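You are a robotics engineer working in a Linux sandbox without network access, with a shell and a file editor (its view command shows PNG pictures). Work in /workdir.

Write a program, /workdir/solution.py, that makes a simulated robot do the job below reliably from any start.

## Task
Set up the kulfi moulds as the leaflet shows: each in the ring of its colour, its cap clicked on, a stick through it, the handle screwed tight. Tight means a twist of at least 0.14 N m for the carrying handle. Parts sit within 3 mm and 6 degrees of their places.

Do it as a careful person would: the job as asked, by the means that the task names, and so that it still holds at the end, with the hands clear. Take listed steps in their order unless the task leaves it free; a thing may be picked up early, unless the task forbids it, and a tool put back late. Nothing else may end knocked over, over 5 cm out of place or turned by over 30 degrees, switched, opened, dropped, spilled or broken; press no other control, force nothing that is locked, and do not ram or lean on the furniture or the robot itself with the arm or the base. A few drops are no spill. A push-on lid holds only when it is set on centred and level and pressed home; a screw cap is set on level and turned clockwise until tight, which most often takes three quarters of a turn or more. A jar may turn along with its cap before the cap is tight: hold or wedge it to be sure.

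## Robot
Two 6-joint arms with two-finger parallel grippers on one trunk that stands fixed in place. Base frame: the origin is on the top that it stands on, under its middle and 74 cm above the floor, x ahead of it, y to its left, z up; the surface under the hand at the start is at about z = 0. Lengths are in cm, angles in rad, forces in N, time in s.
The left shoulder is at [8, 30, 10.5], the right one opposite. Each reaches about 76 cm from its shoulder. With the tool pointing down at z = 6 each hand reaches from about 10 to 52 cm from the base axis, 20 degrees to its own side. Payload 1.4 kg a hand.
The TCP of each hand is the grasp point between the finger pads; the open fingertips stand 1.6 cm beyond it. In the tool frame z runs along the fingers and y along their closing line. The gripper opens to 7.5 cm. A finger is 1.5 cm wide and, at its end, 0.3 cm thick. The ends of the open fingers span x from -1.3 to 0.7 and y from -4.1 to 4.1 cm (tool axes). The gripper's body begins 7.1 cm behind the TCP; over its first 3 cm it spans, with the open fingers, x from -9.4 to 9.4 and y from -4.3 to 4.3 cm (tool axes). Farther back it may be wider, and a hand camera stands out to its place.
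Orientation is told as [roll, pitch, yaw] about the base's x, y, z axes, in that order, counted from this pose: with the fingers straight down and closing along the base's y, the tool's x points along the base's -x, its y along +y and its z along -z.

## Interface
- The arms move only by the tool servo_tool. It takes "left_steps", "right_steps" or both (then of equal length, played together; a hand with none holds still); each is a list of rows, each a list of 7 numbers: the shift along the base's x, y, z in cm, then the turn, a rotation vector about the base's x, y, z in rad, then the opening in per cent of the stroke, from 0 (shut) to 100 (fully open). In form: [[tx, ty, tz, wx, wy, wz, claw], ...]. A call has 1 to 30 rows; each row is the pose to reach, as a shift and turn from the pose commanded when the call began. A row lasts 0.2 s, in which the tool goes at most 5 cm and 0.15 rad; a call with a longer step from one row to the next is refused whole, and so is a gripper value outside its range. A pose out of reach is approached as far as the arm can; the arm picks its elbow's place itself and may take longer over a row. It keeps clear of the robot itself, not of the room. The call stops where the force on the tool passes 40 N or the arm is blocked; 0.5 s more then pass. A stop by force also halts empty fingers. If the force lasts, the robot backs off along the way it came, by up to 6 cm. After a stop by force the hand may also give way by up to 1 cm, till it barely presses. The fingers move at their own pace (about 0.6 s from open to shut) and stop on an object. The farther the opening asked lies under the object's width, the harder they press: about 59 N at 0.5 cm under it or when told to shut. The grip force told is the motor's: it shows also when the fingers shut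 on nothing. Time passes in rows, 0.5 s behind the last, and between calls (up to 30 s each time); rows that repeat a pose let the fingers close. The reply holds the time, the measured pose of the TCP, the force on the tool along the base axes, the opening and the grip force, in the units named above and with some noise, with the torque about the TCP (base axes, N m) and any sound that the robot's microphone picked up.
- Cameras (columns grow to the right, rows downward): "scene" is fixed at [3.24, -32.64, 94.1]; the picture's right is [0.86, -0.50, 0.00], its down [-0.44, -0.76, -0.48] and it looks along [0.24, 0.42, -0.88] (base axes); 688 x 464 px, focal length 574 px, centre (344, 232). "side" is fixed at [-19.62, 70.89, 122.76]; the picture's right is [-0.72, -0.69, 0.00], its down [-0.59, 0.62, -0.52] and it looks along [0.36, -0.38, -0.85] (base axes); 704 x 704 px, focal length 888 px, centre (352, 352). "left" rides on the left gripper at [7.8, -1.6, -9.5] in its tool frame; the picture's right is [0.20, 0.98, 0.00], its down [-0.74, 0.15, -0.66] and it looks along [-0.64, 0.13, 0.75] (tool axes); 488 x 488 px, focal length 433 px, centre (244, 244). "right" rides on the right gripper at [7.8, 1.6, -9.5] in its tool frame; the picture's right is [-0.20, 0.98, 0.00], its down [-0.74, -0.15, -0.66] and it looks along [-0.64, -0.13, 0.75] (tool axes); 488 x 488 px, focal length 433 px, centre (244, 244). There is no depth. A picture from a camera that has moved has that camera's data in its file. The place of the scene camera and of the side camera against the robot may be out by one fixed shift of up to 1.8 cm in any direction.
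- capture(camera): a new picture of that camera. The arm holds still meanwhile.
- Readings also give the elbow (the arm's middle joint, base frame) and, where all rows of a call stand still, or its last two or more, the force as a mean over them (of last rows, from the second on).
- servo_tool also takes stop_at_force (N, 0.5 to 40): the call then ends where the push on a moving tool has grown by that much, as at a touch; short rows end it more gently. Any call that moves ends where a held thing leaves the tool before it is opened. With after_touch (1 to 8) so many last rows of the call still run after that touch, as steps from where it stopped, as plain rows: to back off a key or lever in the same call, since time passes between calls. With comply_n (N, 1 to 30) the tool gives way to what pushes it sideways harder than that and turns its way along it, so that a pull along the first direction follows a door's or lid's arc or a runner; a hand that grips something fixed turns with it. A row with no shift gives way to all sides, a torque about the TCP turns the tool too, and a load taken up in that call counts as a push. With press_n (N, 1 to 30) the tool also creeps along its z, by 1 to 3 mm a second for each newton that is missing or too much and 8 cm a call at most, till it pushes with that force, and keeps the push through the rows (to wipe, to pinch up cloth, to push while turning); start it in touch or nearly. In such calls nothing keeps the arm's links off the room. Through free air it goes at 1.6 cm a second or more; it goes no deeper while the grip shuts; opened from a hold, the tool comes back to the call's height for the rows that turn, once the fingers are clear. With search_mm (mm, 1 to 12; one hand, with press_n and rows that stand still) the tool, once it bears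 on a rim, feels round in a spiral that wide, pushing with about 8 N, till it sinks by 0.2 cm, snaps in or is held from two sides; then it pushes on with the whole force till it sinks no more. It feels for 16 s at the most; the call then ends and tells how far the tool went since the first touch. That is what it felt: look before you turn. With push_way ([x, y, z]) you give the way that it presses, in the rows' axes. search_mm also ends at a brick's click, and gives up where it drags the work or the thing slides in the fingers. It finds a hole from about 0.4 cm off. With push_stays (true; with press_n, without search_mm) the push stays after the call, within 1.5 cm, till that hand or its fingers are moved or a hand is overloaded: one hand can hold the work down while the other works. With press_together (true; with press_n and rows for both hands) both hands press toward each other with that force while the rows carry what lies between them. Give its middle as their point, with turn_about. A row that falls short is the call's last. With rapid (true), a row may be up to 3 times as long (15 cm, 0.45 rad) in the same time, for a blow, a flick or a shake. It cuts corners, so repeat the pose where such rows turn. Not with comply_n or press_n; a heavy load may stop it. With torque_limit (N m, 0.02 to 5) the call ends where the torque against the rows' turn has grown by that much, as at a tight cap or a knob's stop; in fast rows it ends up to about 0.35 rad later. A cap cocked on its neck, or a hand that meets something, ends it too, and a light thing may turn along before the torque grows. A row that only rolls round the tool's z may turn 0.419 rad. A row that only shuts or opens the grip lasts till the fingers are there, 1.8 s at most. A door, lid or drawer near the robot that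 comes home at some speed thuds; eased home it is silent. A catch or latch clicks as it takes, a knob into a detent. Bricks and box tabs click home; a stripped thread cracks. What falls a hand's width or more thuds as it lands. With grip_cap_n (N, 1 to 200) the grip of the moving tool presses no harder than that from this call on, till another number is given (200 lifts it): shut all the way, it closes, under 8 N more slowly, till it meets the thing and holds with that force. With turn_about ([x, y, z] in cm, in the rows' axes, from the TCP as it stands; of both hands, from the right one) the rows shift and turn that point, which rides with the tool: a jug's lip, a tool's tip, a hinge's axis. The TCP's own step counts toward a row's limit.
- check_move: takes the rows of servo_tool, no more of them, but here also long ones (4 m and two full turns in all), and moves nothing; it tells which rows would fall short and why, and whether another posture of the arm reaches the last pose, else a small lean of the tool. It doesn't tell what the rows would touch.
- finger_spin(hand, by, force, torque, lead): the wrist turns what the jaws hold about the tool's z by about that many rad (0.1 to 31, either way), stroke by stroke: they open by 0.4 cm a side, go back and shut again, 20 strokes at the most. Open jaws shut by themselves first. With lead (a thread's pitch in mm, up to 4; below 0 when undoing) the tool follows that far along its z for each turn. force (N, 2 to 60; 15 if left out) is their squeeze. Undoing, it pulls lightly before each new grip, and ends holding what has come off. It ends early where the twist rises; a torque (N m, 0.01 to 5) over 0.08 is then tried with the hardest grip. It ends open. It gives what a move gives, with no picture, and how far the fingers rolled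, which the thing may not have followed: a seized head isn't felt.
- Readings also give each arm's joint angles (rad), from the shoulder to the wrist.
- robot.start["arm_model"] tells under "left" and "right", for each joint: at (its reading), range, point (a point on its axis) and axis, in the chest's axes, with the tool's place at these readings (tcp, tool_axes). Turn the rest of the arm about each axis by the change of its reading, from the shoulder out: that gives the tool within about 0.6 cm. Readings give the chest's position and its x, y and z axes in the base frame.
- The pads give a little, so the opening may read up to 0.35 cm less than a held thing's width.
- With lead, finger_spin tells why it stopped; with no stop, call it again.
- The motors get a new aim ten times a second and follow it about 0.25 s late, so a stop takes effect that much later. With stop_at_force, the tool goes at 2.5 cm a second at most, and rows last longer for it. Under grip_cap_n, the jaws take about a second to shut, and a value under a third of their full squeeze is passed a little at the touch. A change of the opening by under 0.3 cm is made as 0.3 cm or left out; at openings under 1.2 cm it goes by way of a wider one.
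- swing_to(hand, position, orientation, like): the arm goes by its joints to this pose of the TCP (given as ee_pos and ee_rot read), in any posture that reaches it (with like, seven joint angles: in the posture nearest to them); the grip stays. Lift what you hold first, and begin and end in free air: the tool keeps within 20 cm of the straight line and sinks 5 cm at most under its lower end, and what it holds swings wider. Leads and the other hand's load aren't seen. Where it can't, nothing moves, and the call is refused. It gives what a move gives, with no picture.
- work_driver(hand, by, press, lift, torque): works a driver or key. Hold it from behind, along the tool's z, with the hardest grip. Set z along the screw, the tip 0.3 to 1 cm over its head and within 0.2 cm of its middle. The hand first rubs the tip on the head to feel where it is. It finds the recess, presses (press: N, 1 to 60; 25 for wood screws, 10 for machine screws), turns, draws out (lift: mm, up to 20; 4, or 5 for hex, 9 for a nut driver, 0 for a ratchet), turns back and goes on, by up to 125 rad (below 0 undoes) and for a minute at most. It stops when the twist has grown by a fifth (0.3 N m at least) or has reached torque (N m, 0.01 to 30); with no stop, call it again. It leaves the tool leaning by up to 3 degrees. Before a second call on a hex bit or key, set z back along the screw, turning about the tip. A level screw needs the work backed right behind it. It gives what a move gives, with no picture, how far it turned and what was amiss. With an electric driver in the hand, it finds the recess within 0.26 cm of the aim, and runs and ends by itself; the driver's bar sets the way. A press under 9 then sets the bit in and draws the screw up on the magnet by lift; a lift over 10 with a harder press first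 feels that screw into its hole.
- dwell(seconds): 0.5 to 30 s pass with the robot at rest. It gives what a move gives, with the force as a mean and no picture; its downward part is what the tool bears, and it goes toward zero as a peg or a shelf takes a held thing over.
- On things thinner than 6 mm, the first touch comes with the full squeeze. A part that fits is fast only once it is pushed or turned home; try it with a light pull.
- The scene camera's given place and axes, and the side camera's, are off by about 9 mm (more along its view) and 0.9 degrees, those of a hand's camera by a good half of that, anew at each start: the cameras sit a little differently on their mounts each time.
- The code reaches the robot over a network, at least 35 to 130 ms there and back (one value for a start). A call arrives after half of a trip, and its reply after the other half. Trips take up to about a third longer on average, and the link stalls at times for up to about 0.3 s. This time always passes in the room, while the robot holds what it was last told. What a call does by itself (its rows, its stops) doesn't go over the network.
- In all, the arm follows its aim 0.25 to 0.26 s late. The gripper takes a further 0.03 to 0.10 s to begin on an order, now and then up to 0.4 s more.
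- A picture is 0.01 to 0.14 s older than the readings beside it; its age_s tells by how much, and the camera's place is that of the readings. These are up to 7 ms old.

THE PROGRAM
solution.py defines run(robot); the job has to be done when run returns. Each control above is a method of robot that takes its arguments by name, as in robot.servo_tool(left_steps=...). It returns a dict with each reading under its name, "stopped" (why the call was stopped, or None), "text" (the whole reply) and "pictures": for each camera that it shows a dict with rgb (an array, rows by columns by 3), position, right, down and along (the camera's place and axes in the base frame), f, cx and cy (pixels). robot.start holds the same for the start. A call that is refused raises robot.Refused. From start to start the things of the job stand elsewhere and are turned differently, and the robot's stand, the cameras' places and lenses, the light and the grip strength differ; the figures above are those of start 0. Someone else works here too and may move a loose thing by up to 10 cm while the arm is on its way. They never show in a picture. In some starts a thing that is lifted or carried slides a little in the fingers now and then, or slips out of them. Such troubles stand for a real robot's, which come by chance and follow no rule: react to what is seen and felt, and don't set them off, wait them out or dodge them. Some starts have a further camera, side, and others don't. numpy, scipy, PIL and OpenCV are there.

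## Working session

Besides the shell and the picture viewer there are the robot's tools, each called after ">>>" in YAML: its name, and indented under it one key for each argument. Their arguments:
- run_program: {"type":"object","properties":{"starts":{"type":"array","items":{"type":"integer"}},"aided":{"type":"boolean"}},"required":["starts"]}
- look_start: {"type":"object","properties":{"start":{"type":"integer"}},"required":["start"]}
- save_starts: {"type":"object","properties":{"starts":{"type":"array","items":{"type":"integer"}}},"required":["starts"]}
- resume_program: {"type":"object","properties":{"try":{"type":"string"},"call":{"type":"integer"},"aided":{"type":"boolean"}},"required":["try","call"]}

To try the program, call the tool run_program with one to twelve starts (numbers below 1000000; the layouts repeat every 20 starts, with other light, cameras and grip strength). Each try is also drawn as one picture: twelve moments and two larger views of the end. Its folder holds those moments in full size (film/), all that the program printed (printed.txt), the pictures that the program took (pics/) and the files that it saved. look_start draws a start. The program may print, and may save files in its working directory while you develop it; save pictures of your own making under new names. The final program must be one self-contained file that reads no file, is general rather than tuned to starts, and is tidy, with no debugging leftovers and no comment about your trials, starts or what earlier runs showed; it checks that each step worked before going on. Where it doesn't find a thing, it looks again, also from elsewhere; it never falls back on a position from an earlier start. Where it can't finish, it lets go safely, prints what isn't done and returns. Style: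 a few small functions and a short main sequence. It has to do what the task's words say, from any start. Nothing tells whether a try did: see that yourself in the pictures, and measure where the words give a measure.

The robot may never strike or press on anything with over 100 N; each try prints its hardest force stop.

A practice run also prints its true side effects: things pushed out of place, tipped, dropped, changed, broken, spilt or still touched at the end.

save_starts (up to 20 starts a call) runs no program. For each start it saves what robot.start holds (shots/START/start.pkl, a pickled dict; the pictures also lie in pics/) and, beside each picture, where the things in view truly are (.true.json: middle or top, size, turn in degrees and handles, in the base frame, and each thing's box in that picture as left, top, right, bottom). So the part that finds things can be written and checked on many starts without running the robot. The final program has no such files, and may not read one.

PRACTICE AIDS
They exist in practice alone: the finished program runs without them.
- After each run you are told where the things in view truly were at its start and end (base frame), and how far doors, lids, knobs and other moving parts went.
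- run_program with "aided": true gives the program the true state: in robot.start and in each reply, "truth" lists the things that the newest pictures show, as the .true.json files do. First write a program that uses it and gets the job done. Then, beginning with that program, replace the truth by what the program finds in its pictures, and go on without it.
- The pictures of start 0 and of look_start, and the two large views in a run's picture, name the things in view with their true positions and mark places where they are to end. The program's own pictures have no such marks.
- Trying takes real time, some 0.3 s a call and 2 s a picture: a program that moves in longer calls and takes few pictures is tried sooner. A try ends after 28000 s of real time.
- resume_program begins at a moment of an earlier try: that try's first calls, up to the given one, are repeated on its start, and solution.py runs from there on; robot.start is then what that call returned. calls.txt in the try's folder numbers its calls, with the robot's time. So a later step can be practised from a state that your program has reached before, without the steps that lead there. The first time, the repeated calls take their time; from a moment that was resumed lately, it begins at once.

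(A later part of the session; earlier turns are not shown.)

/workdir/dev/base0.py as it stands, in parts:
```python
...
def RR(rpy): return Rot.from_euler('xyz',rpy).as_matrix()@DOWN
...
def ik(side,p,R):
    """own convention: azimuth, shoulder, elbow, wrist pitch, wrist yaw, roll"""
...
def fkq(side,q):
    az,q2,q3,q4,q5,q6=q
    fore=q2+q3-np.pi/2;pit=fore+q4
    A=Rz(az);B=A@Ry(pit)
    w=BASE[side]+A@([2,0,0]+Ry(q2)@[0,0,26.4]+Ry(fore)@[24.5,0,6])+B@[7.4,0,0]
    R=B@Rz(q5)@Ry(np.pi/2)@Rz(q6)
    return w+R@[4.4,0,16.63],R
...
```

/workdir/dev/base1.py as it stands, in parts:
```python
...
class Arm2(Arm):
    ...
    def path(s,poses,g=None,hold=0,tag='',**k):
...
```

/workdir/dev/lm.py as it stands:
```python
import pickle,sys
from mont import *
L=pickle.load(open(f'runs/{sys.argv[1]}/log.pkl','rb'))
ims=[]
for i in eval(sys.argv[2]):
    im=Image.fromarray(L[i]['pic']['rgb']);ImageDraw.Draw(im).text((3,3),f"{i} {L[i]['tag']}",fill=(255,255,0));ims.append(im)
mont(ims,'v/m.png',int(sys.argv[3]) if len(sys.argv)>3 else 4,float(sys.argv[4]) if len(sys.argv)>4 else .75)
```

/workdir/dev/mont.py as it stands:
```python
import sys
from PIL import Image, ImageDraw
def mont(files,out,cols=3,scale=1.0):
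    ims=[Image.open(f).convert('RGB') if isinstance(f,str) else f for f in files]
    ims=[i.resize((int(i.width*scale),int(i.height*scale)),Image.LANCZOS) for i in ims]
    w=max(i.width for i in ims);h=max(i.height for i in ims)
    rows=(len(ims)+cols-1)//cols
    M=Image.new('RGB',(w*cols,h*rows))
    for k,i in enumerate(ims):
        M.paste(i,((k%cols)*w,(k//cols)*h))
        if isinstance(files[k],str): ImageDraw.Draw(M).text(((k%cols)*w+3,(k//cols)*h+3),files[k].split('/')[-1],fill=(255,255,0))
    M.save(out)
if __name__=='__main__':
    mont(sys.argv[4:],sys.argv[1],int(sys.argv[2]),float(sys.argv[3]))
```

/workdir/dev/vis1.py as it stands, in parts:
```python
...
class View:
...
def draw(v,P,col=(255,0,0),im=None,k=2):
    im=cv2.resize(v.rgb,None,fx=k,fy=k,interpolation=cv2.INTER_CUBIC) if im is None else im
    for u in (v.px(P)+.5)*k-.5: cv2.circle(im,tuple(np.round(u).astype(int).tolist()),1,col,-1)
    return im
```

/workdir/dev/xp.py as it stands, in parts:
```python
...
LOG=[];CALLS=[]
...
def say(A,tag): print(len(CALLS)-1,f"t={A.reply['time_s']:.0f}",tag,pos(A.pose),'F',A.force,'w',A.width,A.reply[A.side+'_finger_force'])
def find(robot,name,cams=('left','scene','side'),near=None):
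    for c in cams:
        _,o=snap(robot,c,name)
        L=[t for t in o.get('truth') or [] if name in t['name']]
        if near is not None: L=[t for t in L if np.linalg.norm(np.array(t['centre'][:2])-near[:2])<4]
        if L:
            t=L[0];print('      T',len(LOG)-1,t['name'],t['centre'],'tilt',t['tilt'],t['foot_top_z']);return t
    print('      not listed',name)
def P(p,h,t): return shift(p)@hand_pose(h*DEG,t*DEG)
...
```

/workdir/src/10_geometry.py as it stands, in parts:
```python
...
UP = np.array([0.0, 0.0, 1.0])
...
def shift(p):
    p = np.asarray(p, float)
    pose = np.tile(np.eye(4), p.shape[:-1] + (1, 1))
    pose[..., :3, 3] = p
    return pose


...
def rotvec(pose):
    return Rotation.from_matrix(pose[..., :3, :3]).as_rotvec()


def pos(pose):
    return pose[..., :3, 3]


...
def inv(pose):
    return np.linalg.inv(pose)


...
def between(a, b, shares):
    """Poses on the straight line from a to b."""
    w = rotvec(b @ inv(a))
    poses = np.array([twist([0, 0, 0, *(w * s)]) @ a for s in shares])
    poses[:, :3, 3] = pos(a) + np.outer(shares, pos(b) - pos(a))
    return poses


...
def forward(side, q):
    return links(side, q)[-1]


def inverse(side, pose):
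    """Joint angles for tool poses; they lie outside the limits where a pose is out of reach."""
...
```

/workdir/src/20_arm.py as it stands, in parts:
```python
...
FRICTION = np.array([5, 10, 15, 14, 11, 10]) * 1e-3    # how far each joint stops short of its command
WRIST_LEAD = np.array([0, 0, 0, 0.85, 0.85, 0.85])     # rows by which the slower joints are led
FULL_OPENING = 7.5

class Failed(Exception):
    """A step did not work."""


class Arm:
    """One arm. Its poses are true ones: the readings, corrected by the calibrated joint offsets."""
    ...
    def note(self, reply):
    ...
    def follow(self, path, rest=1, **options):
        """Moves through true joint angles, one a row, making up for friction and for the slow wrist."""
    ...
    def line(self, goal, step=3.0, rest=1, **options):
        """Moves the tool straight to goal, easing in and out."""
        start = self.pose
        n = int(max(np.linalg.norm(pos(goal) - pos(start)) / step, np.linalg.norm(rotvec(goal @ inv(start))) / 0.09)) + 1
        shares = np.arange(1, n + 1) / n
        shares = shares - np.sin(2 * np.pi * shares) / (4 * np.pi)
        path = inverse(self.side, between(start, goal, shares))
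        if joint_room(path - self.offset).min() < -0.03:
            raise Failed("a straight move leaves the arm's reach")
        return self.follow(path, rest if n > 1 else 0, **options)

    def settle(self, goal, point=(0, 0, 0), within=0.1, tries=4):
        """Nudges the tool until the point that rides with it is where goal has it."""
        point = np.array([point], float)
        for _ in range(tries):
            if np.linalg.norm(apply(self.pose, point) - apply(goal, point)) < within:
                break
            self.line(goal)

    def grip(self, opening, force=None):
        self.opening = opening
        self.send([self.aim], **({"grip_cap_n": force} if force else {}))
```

>>> run_program:
  starts: [0]
  aided: true

```text
start 0: the program crashed; ended at 55 s after 46 calls; force stops 0; side effects: none; picture: runs/007_start0/film.png
truly, at the start (base frame, cm): kulfi stand middle [33.0, 21.0, 3.3], turned -90.0 degrees; yellow kulfi mould middle [29.4, 38.2, 5.3], turned -112.0 degrees; bamboo stick middle [40.7, 1.5, 7.7], turned 90.0 degrees; green kulfi mould middle [13.4, 55.9, 1.7], turned -94.0 degrees; bamboo stick middle [40.7, -3.5, 7.7], turned 90.0 degrees; pink kulfi mould middle [42.9, 55.9, 5.3], turned -45.0 degrees; bamboo stick middle [40.7, -8.5, 7.7], turned 90.0 degrees; blue kulfi mould middle [21.4, 40.7, 5.3], turned 90.0 degrees; bamboo stick middle [44.7, 1.5, 7.7], turned 90.0 degrees; orange kulfi mould middle [37.6, 48.6, 5.3], turned 76.0 degrees; bamboo stick middle [44.7, -3.5, 7.7], turned 90.0 degrees; white kulfi mould middle [21.0, 47.2, 5.3], turned -135.0 degrees; bamboo stick middle [44.7, -8.5, 7.7], turned 90.0 degrees; yellow mould cap middle [7.6, -13.7, 1.0], turned 6.0 degrees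; green mould cap middle [47.5, -15.4, 1.4], turned -58.0 degrees; pink mould cap middle [21.7, -3.5, 1.9], turned 90.0 degrees
truly, at the end (base frame, cm): kulfi stand middle [33.0, 21.0, 3.3], turned -90.0 degrees; yellow kulfi mould middle [30.1, 15.6, 6.8], turned -132.0 degrees; bamboo stick middle [40.7, 1.5, 7.7], turned 90.0 degrees; green kulfi mould middle [13.4, 55.9, 1.7], turned -94.0 degrees; bamboo stick middle [40.7, -3.5, 7.7], turned 90.0 degrees; pink kulfi mould middle [42.6, 73.2, 1.7], turned -140.0 degrees; bamboo stick middle [40.7, -8.5, 7.7], turned 90.0 degrees; blue kulfi mould middle [21.4, 40.7, 5.3], turned 90.0 degrees; bamboo stick middle [44.7, 1.5, 7.7], turned 90.0 degrees; orange kulfi mould middle [35.9, 45.0, 2.7], turned 116.0 degrees; bamboo stick middle [44.7, -3.5, 7.7], turned 90.0 degrees; white kulfi mould middle [21.0, 47.2, 5.3], turned -135.0 degrees; bamboo stick middle [44.7, -8.5, 7.7], turned 90.0 degrees; yellow mould cap middle [7.6, -13.7, 1.0], turned 6.0 degrees; green mould cap middle [47.5, -15.4, 1.4], turned -58.0 degrees; pink mould cap middle [21.7, -3.5, 1.9], turned 90.0 degrees
3 t=5 above [29.27 38.29 17.01] F [2.2 0.1 2.3] w 6.41 0.1
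4 t=7 down [29.27 38.29  8.38] F [0.4 0.8 1.7] w 6.41 0.1
5 t=7 fine [29.32 38.22  8.41] F [1.4 1.8 0.7] w 6.41 0.0
7 t=11 up [29.39 38.04 19.31] F [-1.1 -1.4 -2.9] w 4.21 9.3
      T 0 kulfi stand [33.0, 21.0, 3.3] tilt 0 [0.0, 6.6]
{'name': 'kulfi stand', 'centre': [33.0, 21.0, 3.3], 'size': [20.0, 20.0, 6.6], 'yaw': -90.0, 'tilt': 0, 'foot_top_z': [0.0, 6.6]}
      T 1 yellow kulfi mould [33.5, 13.8, 10.8] tilt 2 [6.3, 15.3]
      T 2 yellow kulfi mould [32.8, 14.0, 10.7] tilt 2 [6.2, 15.2]
21 t=24 half [33.44 13.61 11.08] F [0.8 0.5 7.9] w 3.92 13.0
      T 3 yellow kulfi mould [33.6, 13.6, 9.4] tilt 3 [4.9, 14.0]
23 t=25 in [34.58 13.02 10.13] F [-0.5 -1.1  7.6] w 3.83 9.8
      T 4 yellow kulfi mould [34.2, 13.2, 9.6] tilt 6 [4.9, 14.3]
      T 5 yellow kulfi mould [30.2, 15.7, 6.8] tilt 83 [3.2, 10.4]
      T 6 yellow kulfi mould [30.1, 15.6, 6.8] tilt 83 [3.2, 10.4]
30 t=35 above [42.82 55.94 17.3 ] F [-0.8 -0.3 -0.4] w 6.44 0.0
31 t=37 down [43.49 55.88  8.76] F [-1.9 -1.6  0.4] w 6.44 0.0
35 t=40 fine [42.76 55.94  8.41] F [-3.2 -2.7 -0.7] w 6.44 0.1
37 t=46 up [42.91 55.7  19.81] F [-2.1 -2.1 -1.3] w 0.0 23.2
      T 7 kulfi stand [33.0, 21.0, 3.3] tilt 0 [0.0, 6.6]
{'name': 'kulfi stand', 'centre': [33.0, 21.0, 3.3], 'size': [20.0, 20.0, 6.6], 'yaw': -90.0, 'tilt': 0, 'foot_top_z': [0.0, 6.6]}
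      T 8 pink kulfi mould [42.6, 73.2, 1.7] tilt 83 [-1.0, 4.4]
Traceback (most recent call last):
  File "solution.py", line 246, in run
    try: work(robot)
         ~~~~^^^^^^^
  File "solution.py", line 261, in work
    t=find(robot,name+' kulfi');p=pos(L.pose)+(ring-t['centre'])*[1,1,0];L.settle(P(p,h2,25));find(robot,name+' kulfi')
                                                                         ~~~~~~~~^^^^^^^^^^^^
  File "solution.py", line 208, in settle
    self.line(goal)
    ~~~~~~~~~^^^^^^
  File "solution.py", line 199, in line
    raise Failed("a straight move leaves the arm's reach")
<run_path>.Failed: a straight move leaves the arm's reach
```

```bash
cd /workdir; python3 dev/lm.py 007_start0 "[0,1,2,3,4,5,7,8]" 4 0.7
```

```text
(no output)
```

View /workdir/v/m.png

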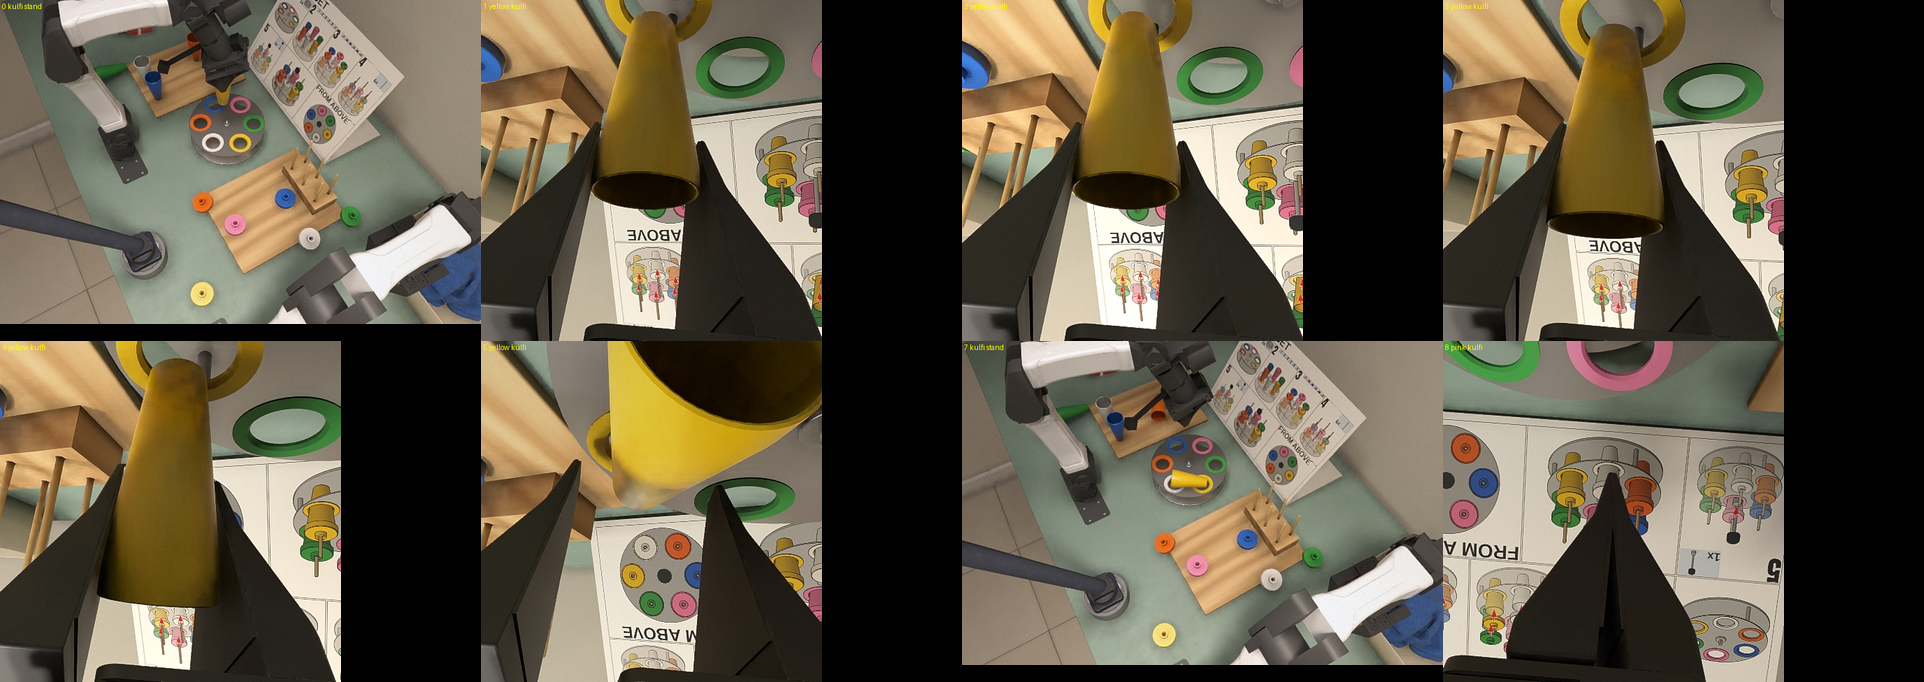

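View /workdir/runs/007_start0/film.png

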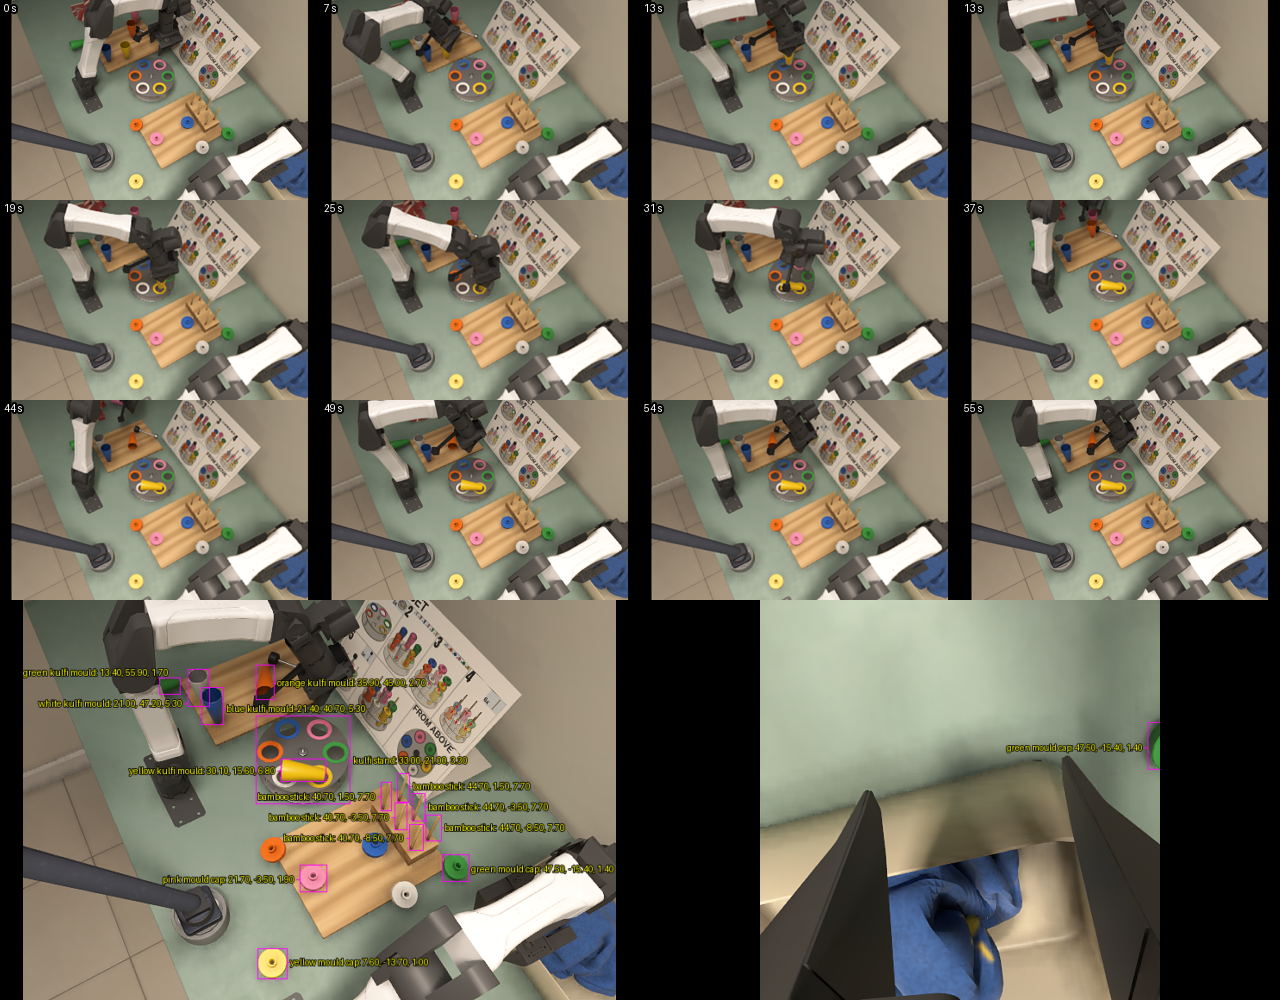

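```bash
cd /workdir; ls runs/007_start0/film; cat > dev/t3.py <<'E'
import sys;sys.path.insert(0,'dev')
from vis1 import *
from base0 import RR,ik,fkq
from mont import *
L=pickle.load(open('runs/007_start0/log.pkl','rb'))
off=np.radians([-1.803,-1.236,1.414,-1.545,2.09,1.643])
ims=[]
for i in(2,3):
    rd=L[i]['read'];p=np.array(rd['left_ee_pos']);R=RR(rd['left_ee_rot'])
    v=View(L[i]['pic']);mp,mR=R.T@(v.p-p),R.T@v.R
    q=ik('left',p,R);pt,Rt=fkq('left',q+off)
    v.p=pt+Rt@(mp+[-.16,.21,.12]);v.R=Rt@mR
    a=np.linspace(0,6.28,60);P=[np.c_[33+7*np.cos(b)+2.756*np.cos(a),21+7*np.sin(b)+2.756*np.sin(a),5+0*a] for b in np.radians(30+60*np.arange(6))]
    c=np.array([t['centre'] for t in L[i]['truth'] if 'yellow k' in t['name']][0]);print(c,pt)
    P+=[c+np.c_[r*np.cos(a),r*np.sin(a),h+0*a] for r,h in((1.1,-4.4),(2.2,4.4))]
    ims.append(Image.fromarray(draw(v,np.concatenate(P),k=2)))
import glob
F=sorted(glob.glob('runs/007_start0/film/*'))
ims+=[Image.open(F[k]).convert('RGB').crop((100,0,488,300)).resize((976,755)) for k in(7,8)]
mont(ims,'v/m.png',2,.8)
E
python3 dev/t3.py; cat runs/007_start0/calls.txt | cut -c1-150 | sed -n 28,40p
```

```text
00_0s.png
01_7s.png
02_13s.png
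03_13s.png
04_19s.png
05_25s.png
06_31s.png
07_37s.png
08_44s.png
09_49s.png
10_54s.png
11_55s.png
[32.8 14.  10.7] [32.456 14.249 13.908]
[33.6 13.6  9.4] [33.441 13.606 11.076]
28 27.7 s capture
29 31.1 s servo_tool
30 34.8 s servo_tool
31 36.6 s servo_tool
32 37.4 s servo_tool
33 38.2 s servo_tool
34 38.9 s servo_tool
35 39.7 s servo_tool
36 44.2 s servo_tool
37 45.9 s servo_tool
38 49.1 s servo_tool
39 49.2 s capture
40 50.5 s servo_tool
```

View /workdir/v/m.png

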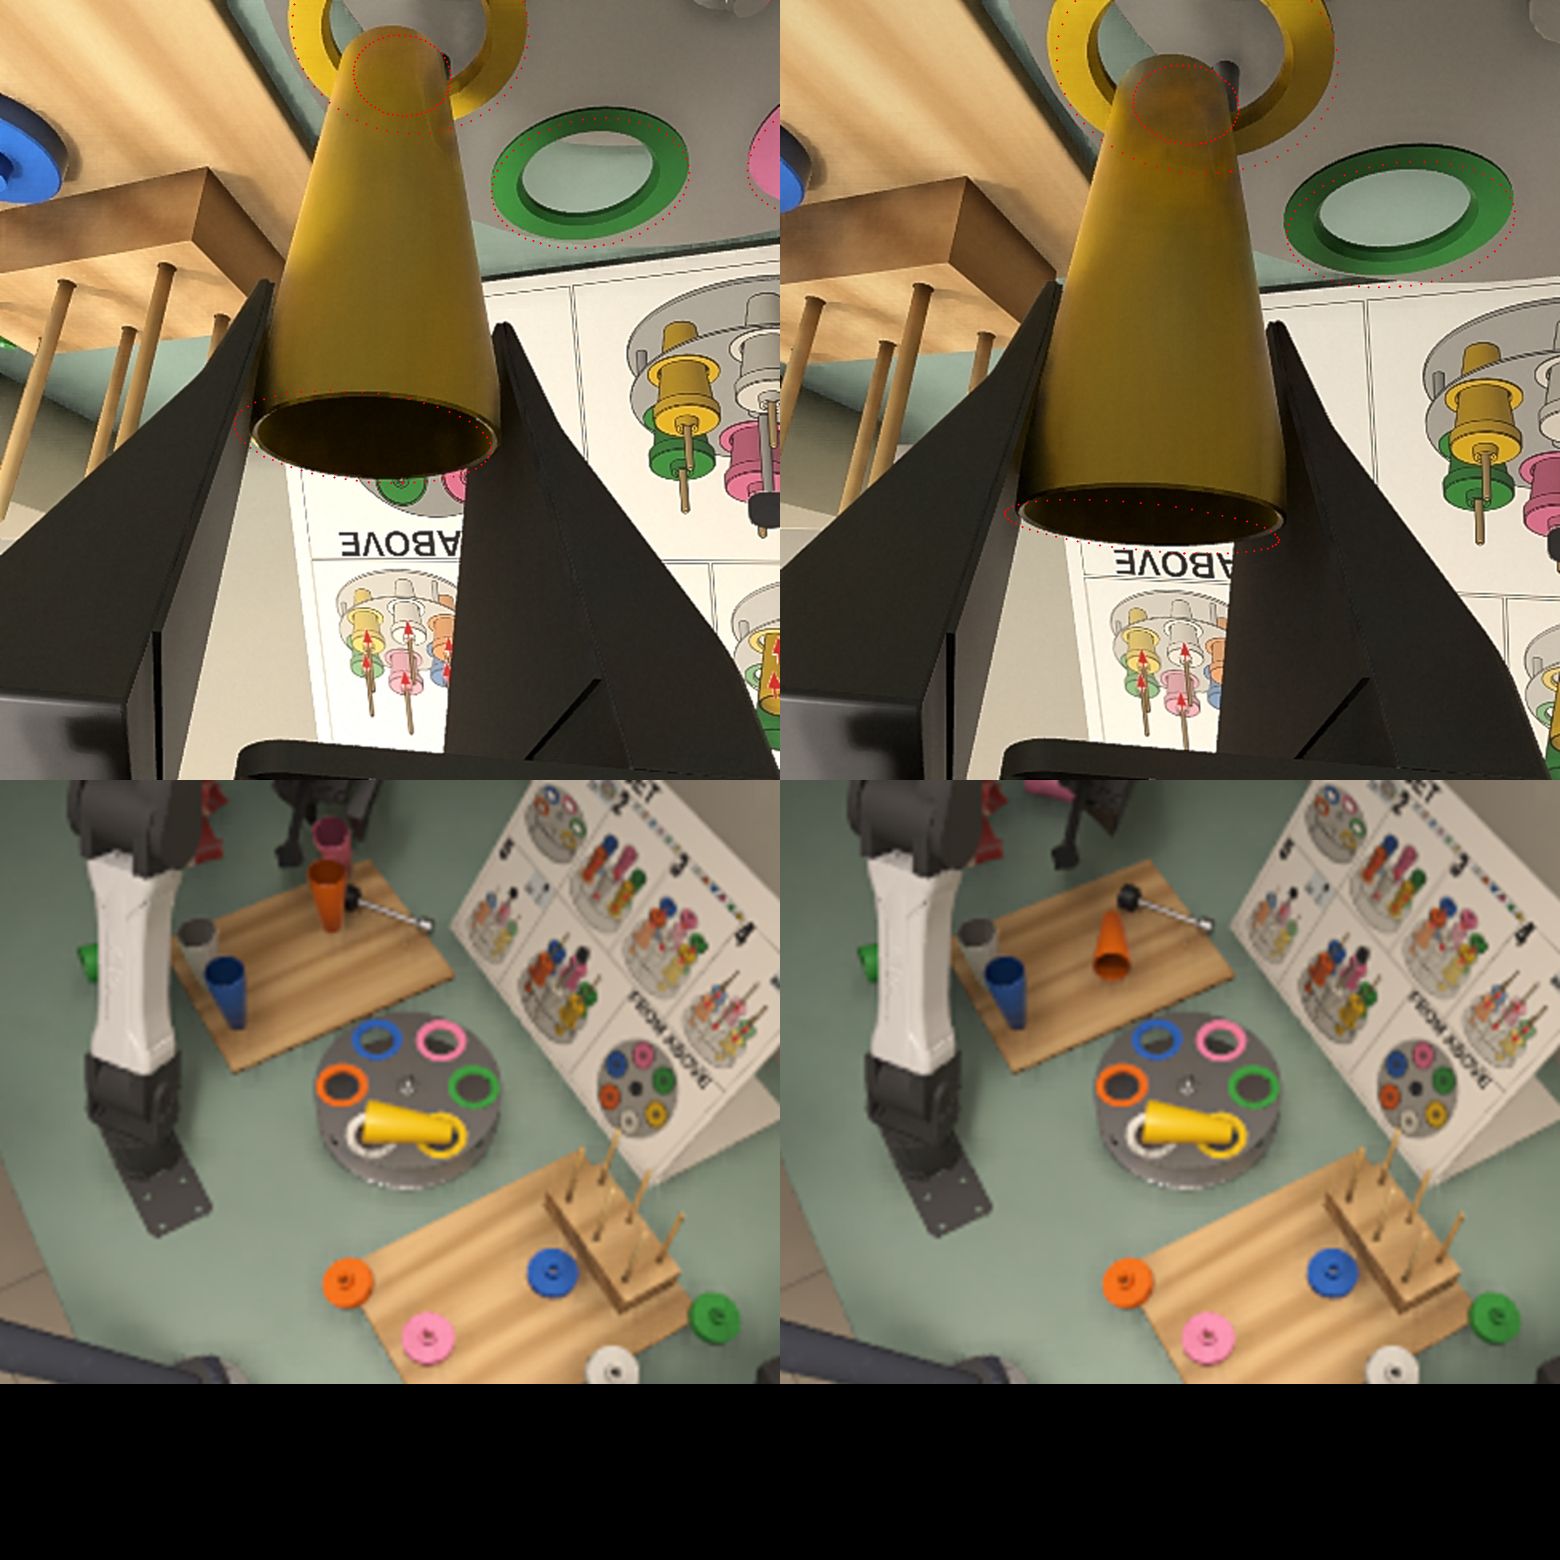

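```bash
cd /workdir; cat > dev/e5.py <<'E'
def work(robot):
    L=Arm(robot,'right')
    L.line(P([33,-29,21],0,25))
    q0=np.array([0,.1,1.5,.5,0,0]);L.follow(L.q+np.outer(np.arange(1,9)/8,q0-L.q),rest=3)
    M=inv(L.pose)
    def cam(o):
        p=o['pictures']['right'];T=shift(p['position']);T[:3,:3]=np.array([p['right'],p['down'],p['along']]).T;return T
    robot.dwell(seconds=1);L.note(robot.last);M=inv(L.pose)@cam(robot.capture(camera='right'))
    out=[]
    for j,a,rapid in((0,.1,0),(1,-.08,0),(2,-.1,0),(3,-.14,0),(4,.14,0),(5,.14,0),(0,.3,1),(2,-.28,1),(3,-.42,1),(4,.42,1)):
      for s in(1,-1):
        q=L.aim.copy();q[j]+=a*s;A=forward('right',L.aim);B=forward('right',q);before=L.read.copy();aim0=L.aim.copy()
        o=robot.servo_tool(right_steps=[[*(pos(B)-pos(A)).tolist(),*rotvec(B@inv(A)).tolist(),100]],**({'rapid':True} if rapid else {}));L.note(o);L.aim=q
        S=[(o['time_s'],L.read.copy())]
        for k in range(4):
            c=robot.capture(camera='right');S.append((c.get('time_s',np.nan),inverse('right',cam(c)@inv(M))))
        L.note(robot.dwell(seconds=1));S.append((L.reply['time_s'],L.read.copy()))
        out.append((j,a*s,aim0,before,q,S));print(j,a*s,np.array([t for t,_ in S]),np.array([(q-r)[j]*1e3 for _,r in S]).round(1))
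    pickle.dump(out,open('steps.pkl','wb'));LOG.clear()
E
cat src/10_geometry.py src/20_arm.py dev/xp.py dev/e5.py > solution.py
```

```text
(no output)
```

>>> run_program:
  starts: [0]
  aided: true

```text
start 0: the program ran to its end; ended at 57 s after 124 calls; force stops 0; side effects: none; picture: runs/008_start0/film.png
truly, at the start (base frame, cm): kulfi stand middle [33.0, 21.0, 3.3], turned -90.0 degrees; yellow kulfi mould middle [29.4, 38.2, 5.3], turned -112.0 degrees; bamboo stick middle [40.7, 1.5, 7.7], turned 90.0 degrees; green kulfi mould middle [13.4, 55.9, 1.7], turned -94.0 degrees; bamboo stick middle [40.7, -3.5, 7.7], turned 90.0 degrees; pink kulfi mould middle [42.9, 55.9, 5.3], turned -45.0 degrees; bamboo stick middle [40.7, -8.5, 7.7], turned 90.0 degrees; blue kulfi mould middle [21.4, 40.7, 5.3], turned 90.0 degrees; bamboo stick middle [44.7, 1.5, 7.7], turned 90.0 degrees; orange kulfi mould middle [37.6, 48.6, 5.3], turned 76.0 degrees; bamboo stick middle [44.7, -3.5, 7.7], turned 90.0 degrees; white kulfi mould middle [21.0, 47.2, 5.3], turned -135.0 degrees; bamboo stick middle [44.7, -8.5, 7.7], turned 90.0 degrees; yellow mould cap middle [7.6, -13.7, 1.0], turned 6.0 degrees; green mould cap middle [47.5, -15.4, 1.4], turned -58.0 degrees; pink mould cap middle [21.7, -3.5, 1.9], turned 90.0 degrees
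truly, at the end (base frame, cm): kulfi stand middle [33.0, 21.0, 3.3], turned -90.0 degrees; yellow kulfi mould middle [29.4, 38.2, 5.3], turned -112.0 degrees; bamboo stick middle [40.7, 1.5, 7.7], turned 90.0 degrees; green kulfi mould middle [13.4, 55.9, 1.7], turned -94.0 degrees; bamboo stick middle [40.7, -3.5, 7.7], turned 90.0 degrees; pink kulfi mould middle [42.9, 55.9, 5.3], turned -45.0 degrees; bamboo stick middle [40.7, -8.5, 7.7], turned 90.0 degrees; blue kulfi mould middle [21.4, 40.7, 5.3], turned 90.0 degrees; bamboo stick middle [44.7, 1.5, 7.7], turned 90.0 degrees; orange kulfi mould middle [37.6, 48.6, 5.3], turned 76.0 degrees; bamboo stick middle [44.7, -3.5, 7.7], turned 90.0 degrees; white kulfi mould middle [21.0, 47.2, 5.3], turned -135.0 degrees; bamboo stick middle [44.7, -8.5, 7.7], turned 90.0 degrees; yellow mould cap middle [7.6, -13.7, 1.0], turned 6.0 degrees; green mould cap middle [47.5, -15.4, 1.4], turned -58.0 degrees; pink mould cap middle [21.7, -3.5, 1.9], turned 90.0 degrees
0 0.1 [7.5 nan nan nan nan 9.2] [-2.4 -3.3 -3.3 -3.3 -3.3 -2.5]
0 -0.1 [10.   nan  nan  nan  nan 11.7] [-5.3 -4.  -3.1 -2.9 -2.6 -1.1]
1 -0.08 [12.5  nan  nan  nan  nan 14.2] [-24.6 -19.6 -17.3 -17.4 -17.4 -15.2]
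1 0.08 [15.1  nan  nan  nan  nan 16.8] [9.9 9.5 9.5 9.4 9.4 9.5]
2 -0.1 [17.7  nan  nan  nan  nan 19.4] [3.7 8.3 8.3 8.2 8.2 4.3]
2 0.1 [20.3  nan  nan  nan  nan 22.1] [-11.1 -11.5 -11.5 -11.5 -11.4 -12.1]
3 -0.14 [22.8  nan  nan  nan  nan 24.5] [-33.4 -28.1 -24.4 -22.  -20.9 -16.7]
3 0.14 [25.3  nan  nan  nan  nan 27.1] [33.9 28.8 22.7 18.  17.  16.3]
4 0.14 [27.9  nan  nan  nan  nan 29.6] [33.5 28.2 22.4 19.8 17.6 12. ]
4 -0.14 [30.4  nan  nan  nan  nan 32.1] [-35.3 -23.6 -18.3 -14.6 -12.2  -9.4]
5 0.14 [32.9  nan  nan  nan  nan 34.7] [32.  26.8 22.1 19.6 17.2  7.9]
5 -0.14 [35.4  nan  nan  nan  nan 37.1] [-29.3 -24.4 -19.7 -15.9 -14.1  -9.2]
0 0.3 [37.9  nan  nan  nan  nan 39.7] [-17.5 -18.6 -15.2 -10.5  -8.9  -7.9]
0 -0.3 [40.6  nan  nan  nan  nan 42.4] [15.2 13.1 12.3 12.3 12.3 13.4]
2 -0.28 [43.2  nan  nan  nan  nan 44.9] [13.4 12.9 12.9 12.8 12.6 10. ]
2 0.28 [45.6  nan  nan  nan  nan 47.4] [22.6 21.6 21.3 21.3 21.3 19.2]
3 -0.42 [48.2  nan  nan  nan  nan 49.9] [-77.9 -59.6 -48.3 -38.2 -32.1 -21.1]
3 0.42 [50.6  nan  nan  nan  nan 52.4] [85.  65.5 53.7 41.9 35.7 23.4]
4 0.42 [53.1  nan  nan  nan  nan 54.9] [73.  59.9 46.9 38.4 31.9 16. ]
4 -0.42 [55.6  nan  nan  nan  nan 57.4] [-73.7 -50.6 -37.5 -28.  -20.8 -12.2]
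```

```bash
cd /workdir; python3 - <<'E'
s=open('src/20_arm.py').read()
s=s.replace("[0, 0, 0, 0.85, 0.85, 0.85])     #","[0, 0, 0, 0.55, 0.55, 0.55])     #")
s=s.replace("""        shares = np.arange(1, n + 1) / n
        shares = shares - np.sin(2 * np.pi * shares) / (4 * np.pi)
        path = inverse(self.side, between(start, goal, shares))""","""        path = inverse(self.side, between(start, goal, eased(n)))""")
s=s.replace("""class Failed(""","""def eased(n):
    shares = np.arange(1, n + 1) / n
    return shares - np.sin(2 * np.pi * shares) / 9


class Failed(""")
open('src/20_arm.py','w').write(s)
E
cat > dev/e4.py <<'E'
def work(robot):
    L=Arm(robot,'left');L.offset=np.radians([-1.803,-1.236,1.414,-1.545,2.09,1.643])
    L.line(P([37,29,19],0,20))
    seat={}
    for name,m,h,k,h2 in(('yellow',[29.4,38.2,0],10,4,-30),('pink',[42.9,55.9,0],35,0,-10)):
        m=np.array(m)
        L.line(P(pos(L.pose)*[1,1,0]+20*UP,h,30));L.opening=7.5;L.line(P(m+17*UP,h,25));L.line(P(m+12.5*UP,h,25),1.5);say(L,'above')
        m=np.array(find(robot,name+' kulfi')['centre'])*[1,1,0];L.settle(P(m+12.5*UP,h,25),within=.2)
        g=P(m+8.4*UP,h,25);L.line(g,.8);say(L,'down');L.settle(g,within=.15);say(L,'fine');find(robot,name+' kulfi')
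        L.grip(0,15);L.line(P(m+19.5*UP,h,25));say(L,'up')
        L.line(P([33,23,19.5],h2,25))
        st=find(robot,'kulfi stand',('scene','side'))
        a=np.radians(30+60*k);ring=np.array([st['centre'][0]+7*np.cos(a),st['centre'][1]+7*np.sin(a),0])
        p=ring+13.8*UP;L.line(P(ring+19.5*UP,h2,25));L.line(P(p,h2,25),1.5);say(L,'hover');L.settle(P(p,h2,25))
        t=find(robot,name+' kulfi');p=pos(L.pose)+(ring-t['centre'])*[1,1,0];L.settle(P(p,h2,25));find(robot,name+' kulfi');say(L,'hover')
        p[2]=11;L.line(P(p,h2,25),.5);say(L,'half');find(robot,name+' kulfi')
        p[2]=8.6;L.line(P(p,h2,25),.7);say(L,'in');find(robot,name+' kulfi')
        L.grip(5.8);t=find(robot,name+' kulfi');seat[name]=np.array(t['centre']);p[2]=17;L.line(P(p,h2,25),1.5);find(robot,name+' kulfi')
    c=np.array([21.7,-3.5,0])
    L.opening=7.2;L.line(P(c+16*UP,-60,10));L.line(P(c+6*UP,-60,10),2);find(robot,'pink mould cap')
    c=c+[-.3,.5,0]
    g=P(c+2.6*UP,-60,10);L.line(g,.8);say(L,'at cap');L.settle(g,within=.12);say(L,'at cap');find(robot,'pink mould cap')
    L.grip(0,25);L.line(P(c+15*UP,-60,10));p=seat['pink']*[1,1,0]+15*UP;L.line(P(p,-10,10));p[2]=12;L.line(P(p,-10,10),1);L.settle(P(p,-10,10))
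    for i in range(2):
        t=find(robot,'pink mould cap');p=pos(L.pose)+(seat['pink']-t['centre'])*[1,1,0];L.settle(P(p,-10,10),within=.06);say(L,'over')
    t=find(robot,'pink mould cap')
    for i in range(8):
        p[2]-=.4;L.line(P(p,-10,10));say(L,'press');
        if i%2: find(robot,'pink mould cap')
E
cat src/10_geometry.py src/20_arm.py dev/xp.py dev/e4.py > solution.py
```

```text
(no output)
```

>>> run_program:
  starts: [0]
  aided: true

```text
start 0: the program ran to its end; ended at 102 s after 102 calls; force stops 0; side effects: kulfi cap pink is still touched; kulfi cap pink does not stay where it was left; picture: runs/009_start0/film.png
truly, at the start (base frame, cm): kulfi stand middle [33.0, 21.0, 3.3], turned -90.0 degrees; yellow kulfi mould middle [29.4, 38.2, 5.3], turned -112.0 degrees; bamboo stick middle [40.7, 1.5, 7.7], turned 90.0 degrees; green kulfi mould middle [13.4, 55.9, 1.7], turned -94.0 degrees; bamboo stick middle [40.7, -3.5, 7.7], turned 90.0 degrees; pink kulfi mould middle [42.9, 55.9, 5.3], turned -45.0 degrees; bamboo stick middle [40.7, -8.5, 7.7], turned 90.0 degrees; blue kulfi mould middle [21.4, 40.7, 5.3], turned 90.0 degrees; bamboo stick middle [44.7, 1.5, 7.7], turned 90.0 degrees; orange kulfi mould middle [37.6, 48.6, 5.3], turned 76.0 degrees; bamboo stick middle [44.7, -3.5, 7.7], turned 90.0 degrees; white kulfi mould middle [21.0, 47.2, 5.3], turned -135.0 degrees; bamboo stick middle [44.7, -8.5, 7.7], turned 90.0 degrees; yellow mould cap middle [7.6, -13.7, 1.0], turned 6.0 degrees; green mould cap middle [47.5, -15.4, 1.4], turned -58.0 degrees; pink mould cap middle [21.7, -3.5, 1.9], turned 90.0 degrees
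truly, at the end (base frame, cm): kulfi stand middle [33.0, 21.0, 3.3], turned -90.0 degrees; yellow kulfi mould middle [32.9, 13.9, 5.1], turned -153.0 degrees; bamboo stick middle [40.7, 1.5, 7.7], turned 90.0 degrees; green kulfi mould middle [13.4, 55.9, 1.7], turned -94.0 degrees; bamboo stick middle [40.7, -3.5, 7.7], turned 90.0 degrees; pink kulfi mould middle [39.2, 24.5, 5.2], turned -88.0 degrees; bamboo stick middle [40.7, -8.5, 7.7], turned 90.0 degrees; blue kulfi mould middle [21.4, 40.7, 5.3], turned 90.0 degrees; bamboo stick middle [44.7, 1.5, 7.7], turned 90.0 degrees; orange kulfi mould middle [37.6, 48.6, 5.3], turned 76.0 degrees; bamboo stick middle [44.7, -3.5, 7.7], turned 90.0 degrees; white kulfi mould middle [21.0, 47.2, 5.3], turned -135.0 degrees; bamboo stick middle [44.7, -8.5, 7.7], turned 90.0 degrees; yellow mould cap middle [7.6, -13.7, 1.0], turned 6.0 degrees; green mould cap middle [47.5, -15.4, 1.4], turned -58.0 degrees; pink mould cap middle [39.3, 24.7, 10.2], turned 141.0 degrees
      T 8 yellow kulfi mould [32.9, 13.9, 5.1] tilt 1 [0.7, 9.6]
34 t=41 above [42.8  55.87 11.53] F [2.8 1.3 0.6] w 7.48 0.1
      T 9 pink kulfi mould [42.9, 55.9, 5.3] tilt 0 [0.9, 9.7]
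40 t=46 down [42.77 55.87  8.13] F [ 1.6  1.7 -0.1] w 7.48 0.1
44 t=49 fine [42.81 56.    8.33] F [ 0.9 -0.1 -0.6] w 7.48 0.0
      T 10 pink kulfi mould [42.9, 55.9, 5.3] tilt 0 [0.9, 9.7]
47 t=54 up [42.84 55.68 19.75] F [-4.6 -3.1 -3.3] w 4.18 10.3
      T 11 kulfi stand [33.0, 21.0, 3.3] tilt 0 [0.0, 6.6]
51 t=60 hover [39.13 24.44 13.55] F [ 3.2 -1.   1.5] w 4.18 11.5
      T 12 pink kulfi mould [39.8, 24.3, 11.2] tilt 8 [6.4, 16.0]
      T 13 pink kulfi mould [38.9, 24.4, 11.1] tilt 9 [6.3, 15.9]
61 t=66 hover [38.1  24.67 13.74] F [-1.4  0.4 -1.7] w 4.15 10.7
62 t=68 half [38.22 24.72 10.94] F [0.4 0.  1. ] w 4.15 10.3
      T 14 pink kulfi mould [39.1, 24.4, 8.4] tilt 8 [3.6, 13.1]
64 t=70 in [38.18 24.66  8.6 ] F [-0.2 -0.8  0.8] w 4.15 10.9
      T 15 pink kulfi mould [39.1, 24.4, 6.0] tilt 8 [1.2, 10.8]
      T 16 pink kulfi mould [39.1, 24.4, 5.2] tilt 8 [0.4, 10.0]
      T 17 pink kulfi mould [39.1, 24.4, 5.2] tilt 8 [0.4, 10.0]
      T 18 pink mould cap [21.7, -3.5, 1.9] tilt 0 [0.9, 2.8]
73 t=80 at cap [21.32 -3.06  2.96] F [-0.2 -0.3  3.4] w 7.16 0.1
77 t=83 at cap [21.35 -3.03  2.93] F [0.2 1.4 5.3] w 7.16 0.0
      T 19 pink mould cap [21.7, -3.5, 1.9] tilt 0 [0.9, 2.8]
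      T 20 pink mould cap [38.8, 24.7, 11.3] tilt 0 [10.4, 12.3]
84 t=92 over [39.36 24.14 12.03] F [-3.3  0.6 -2. ] w 4.96 21.8
      T 21 pink mould cap [39.1, 24.7, 11.4] tilt 0 [10.4, 12.3]
89 t=95 over [39.3  23.9  12.06] F [-0.8 -0.2 -1.3] w 4.96 21.5
      T 22 pink mould cap [39.1, 24.2, 11.3] tilt 0 [10.4, 12.3]
91 t=96 press [39.15 23.88 11.53] F [ 1.5 -0.1  1.4] w 4.96 21.3
92 t=97 press [39.22 23.92 11.12] F [ 1.  -0.6  2.6] w 4.96 21.7
      T 23 pink mould cap [39.0, 24.3, 10.5] tilt 0 [9.5, 11.4]
94 t=98 press [39.19 23.79 11.09] F [-0.3  0.1  1.8] w 4.96 21.8
95 t=98 press [39.37 24.13 11.  ] F [ 2.4 -0.1  8.8] w 4.96 21.7
      T 24 pink mould cap [39.2, 24.5, 10.4] tilt 1 [9.4, 11.4]
97 t=99 press [39.34 24.02 10.92] F [ 0.9  0.3 12.5] w 4.96 21.8
98 t=100 press [39.41 24.18 10.86] F [ 0.   0.7 12.3] w 4.96 20.8
      T 25 pink mould cap [39.2, 24.6, 10.3] tilt 2 [9.2, 11.4]
100 t=101 press [39.42 24.09 10.75] F [ 0.8  1.3 14.8] w 4.96 21.6
101 t=102 press [39.49 24.11 10.67] F [ 0.5  1.5 16.1] w 4.96 21.5
      T 26 pink mould cap [39.3, 24.7, 10.2] tilt 4 [9.1, 11.3]
```

```bash
cd /workdir; head -20 runs/009_start0/printed.txt; python3 dev/lm.py 009_start0 "[10,13,16,17,19,22,24,26]" 4 1
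```

```text
4 t=6 above [29.33 38.16 12.43] F [1.7 1.7 1.7] w 7.51 0.1
      T 0 yellow kulfi mould [29.4, 38.2, 5.3] tilt 0 [0.9, 9.7]
6 t=8 down [29.47 38.08  8.32] F [-0.4  1.   1.6] w 7.51 0.1
7 t=9 fine [29.35 38.19  8.33] F [ 0.   0.1 -2. ] w 7.51 0.2
      T 1 yellow kulfi mould [29.4, 38.2, 5.3] tilt 0 [0.9, 9.7]
10 t=14 up [29.34 38.28 19.35] F [-0.5 -2.1 -2.7] w 4.18 10.7
      T 2 kulfi stand [33.0, 21.0, 3.3] tilt 0 [0.0, 6.6]
14 t=19 hover [32.99 14.13 13.42] F [ 2.3 -1.5  1.2] w 4.18 10.5
      T 3 yellow kulfi mould [33.5, 13.8, 10.7] tilt 1 [6.2, 15.1]
      T 4 yellow kulfi mould [32.9, 14.0, 10.6] tilt 1 [6.2, 15.1]
23 t=25 hover [32.48 14.26 13.74] F [ 0.5 -0.1 -1.1] w 4.18 9.6
24 t=27 half [32.38 14.25 10.87] F [-0.1 -1.2  0.8] w 4.18 10.5
      T 5 yellow kulfi mould [33.0, 14.0, 7.8] tilt 1 [3.4, 12.3]
26 t=28 in [32.34 14.09  8.51] F [-0.1 -0.1  1.5] w 4.18 10.4
      T 6 yellow kulfi mould [33.0, 13.9, 5.4] tilt 1 [1.0, 9.9]
      T 7 yellow kulfi mould [32.9, 13.9, 5.1] tilt 1 [0.7, 9.6]
      T 8 yellow kulfi mould [32.9, 13.9, 5.1] tilt 1 [0.7, 9.6]
34 t=41 above [42.8  55.87 11.53] F [2.8 1.3 0.6] w 7.48 0.1
      T 9 pink kulfi mould [42.9, 55.9, 5.3] tilt 0 [0.9, 9.7]
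40 t=46 down [42.77 55.87  8.13] F [ 1.6  1.7 -0.1] w 7.48 0.1
```

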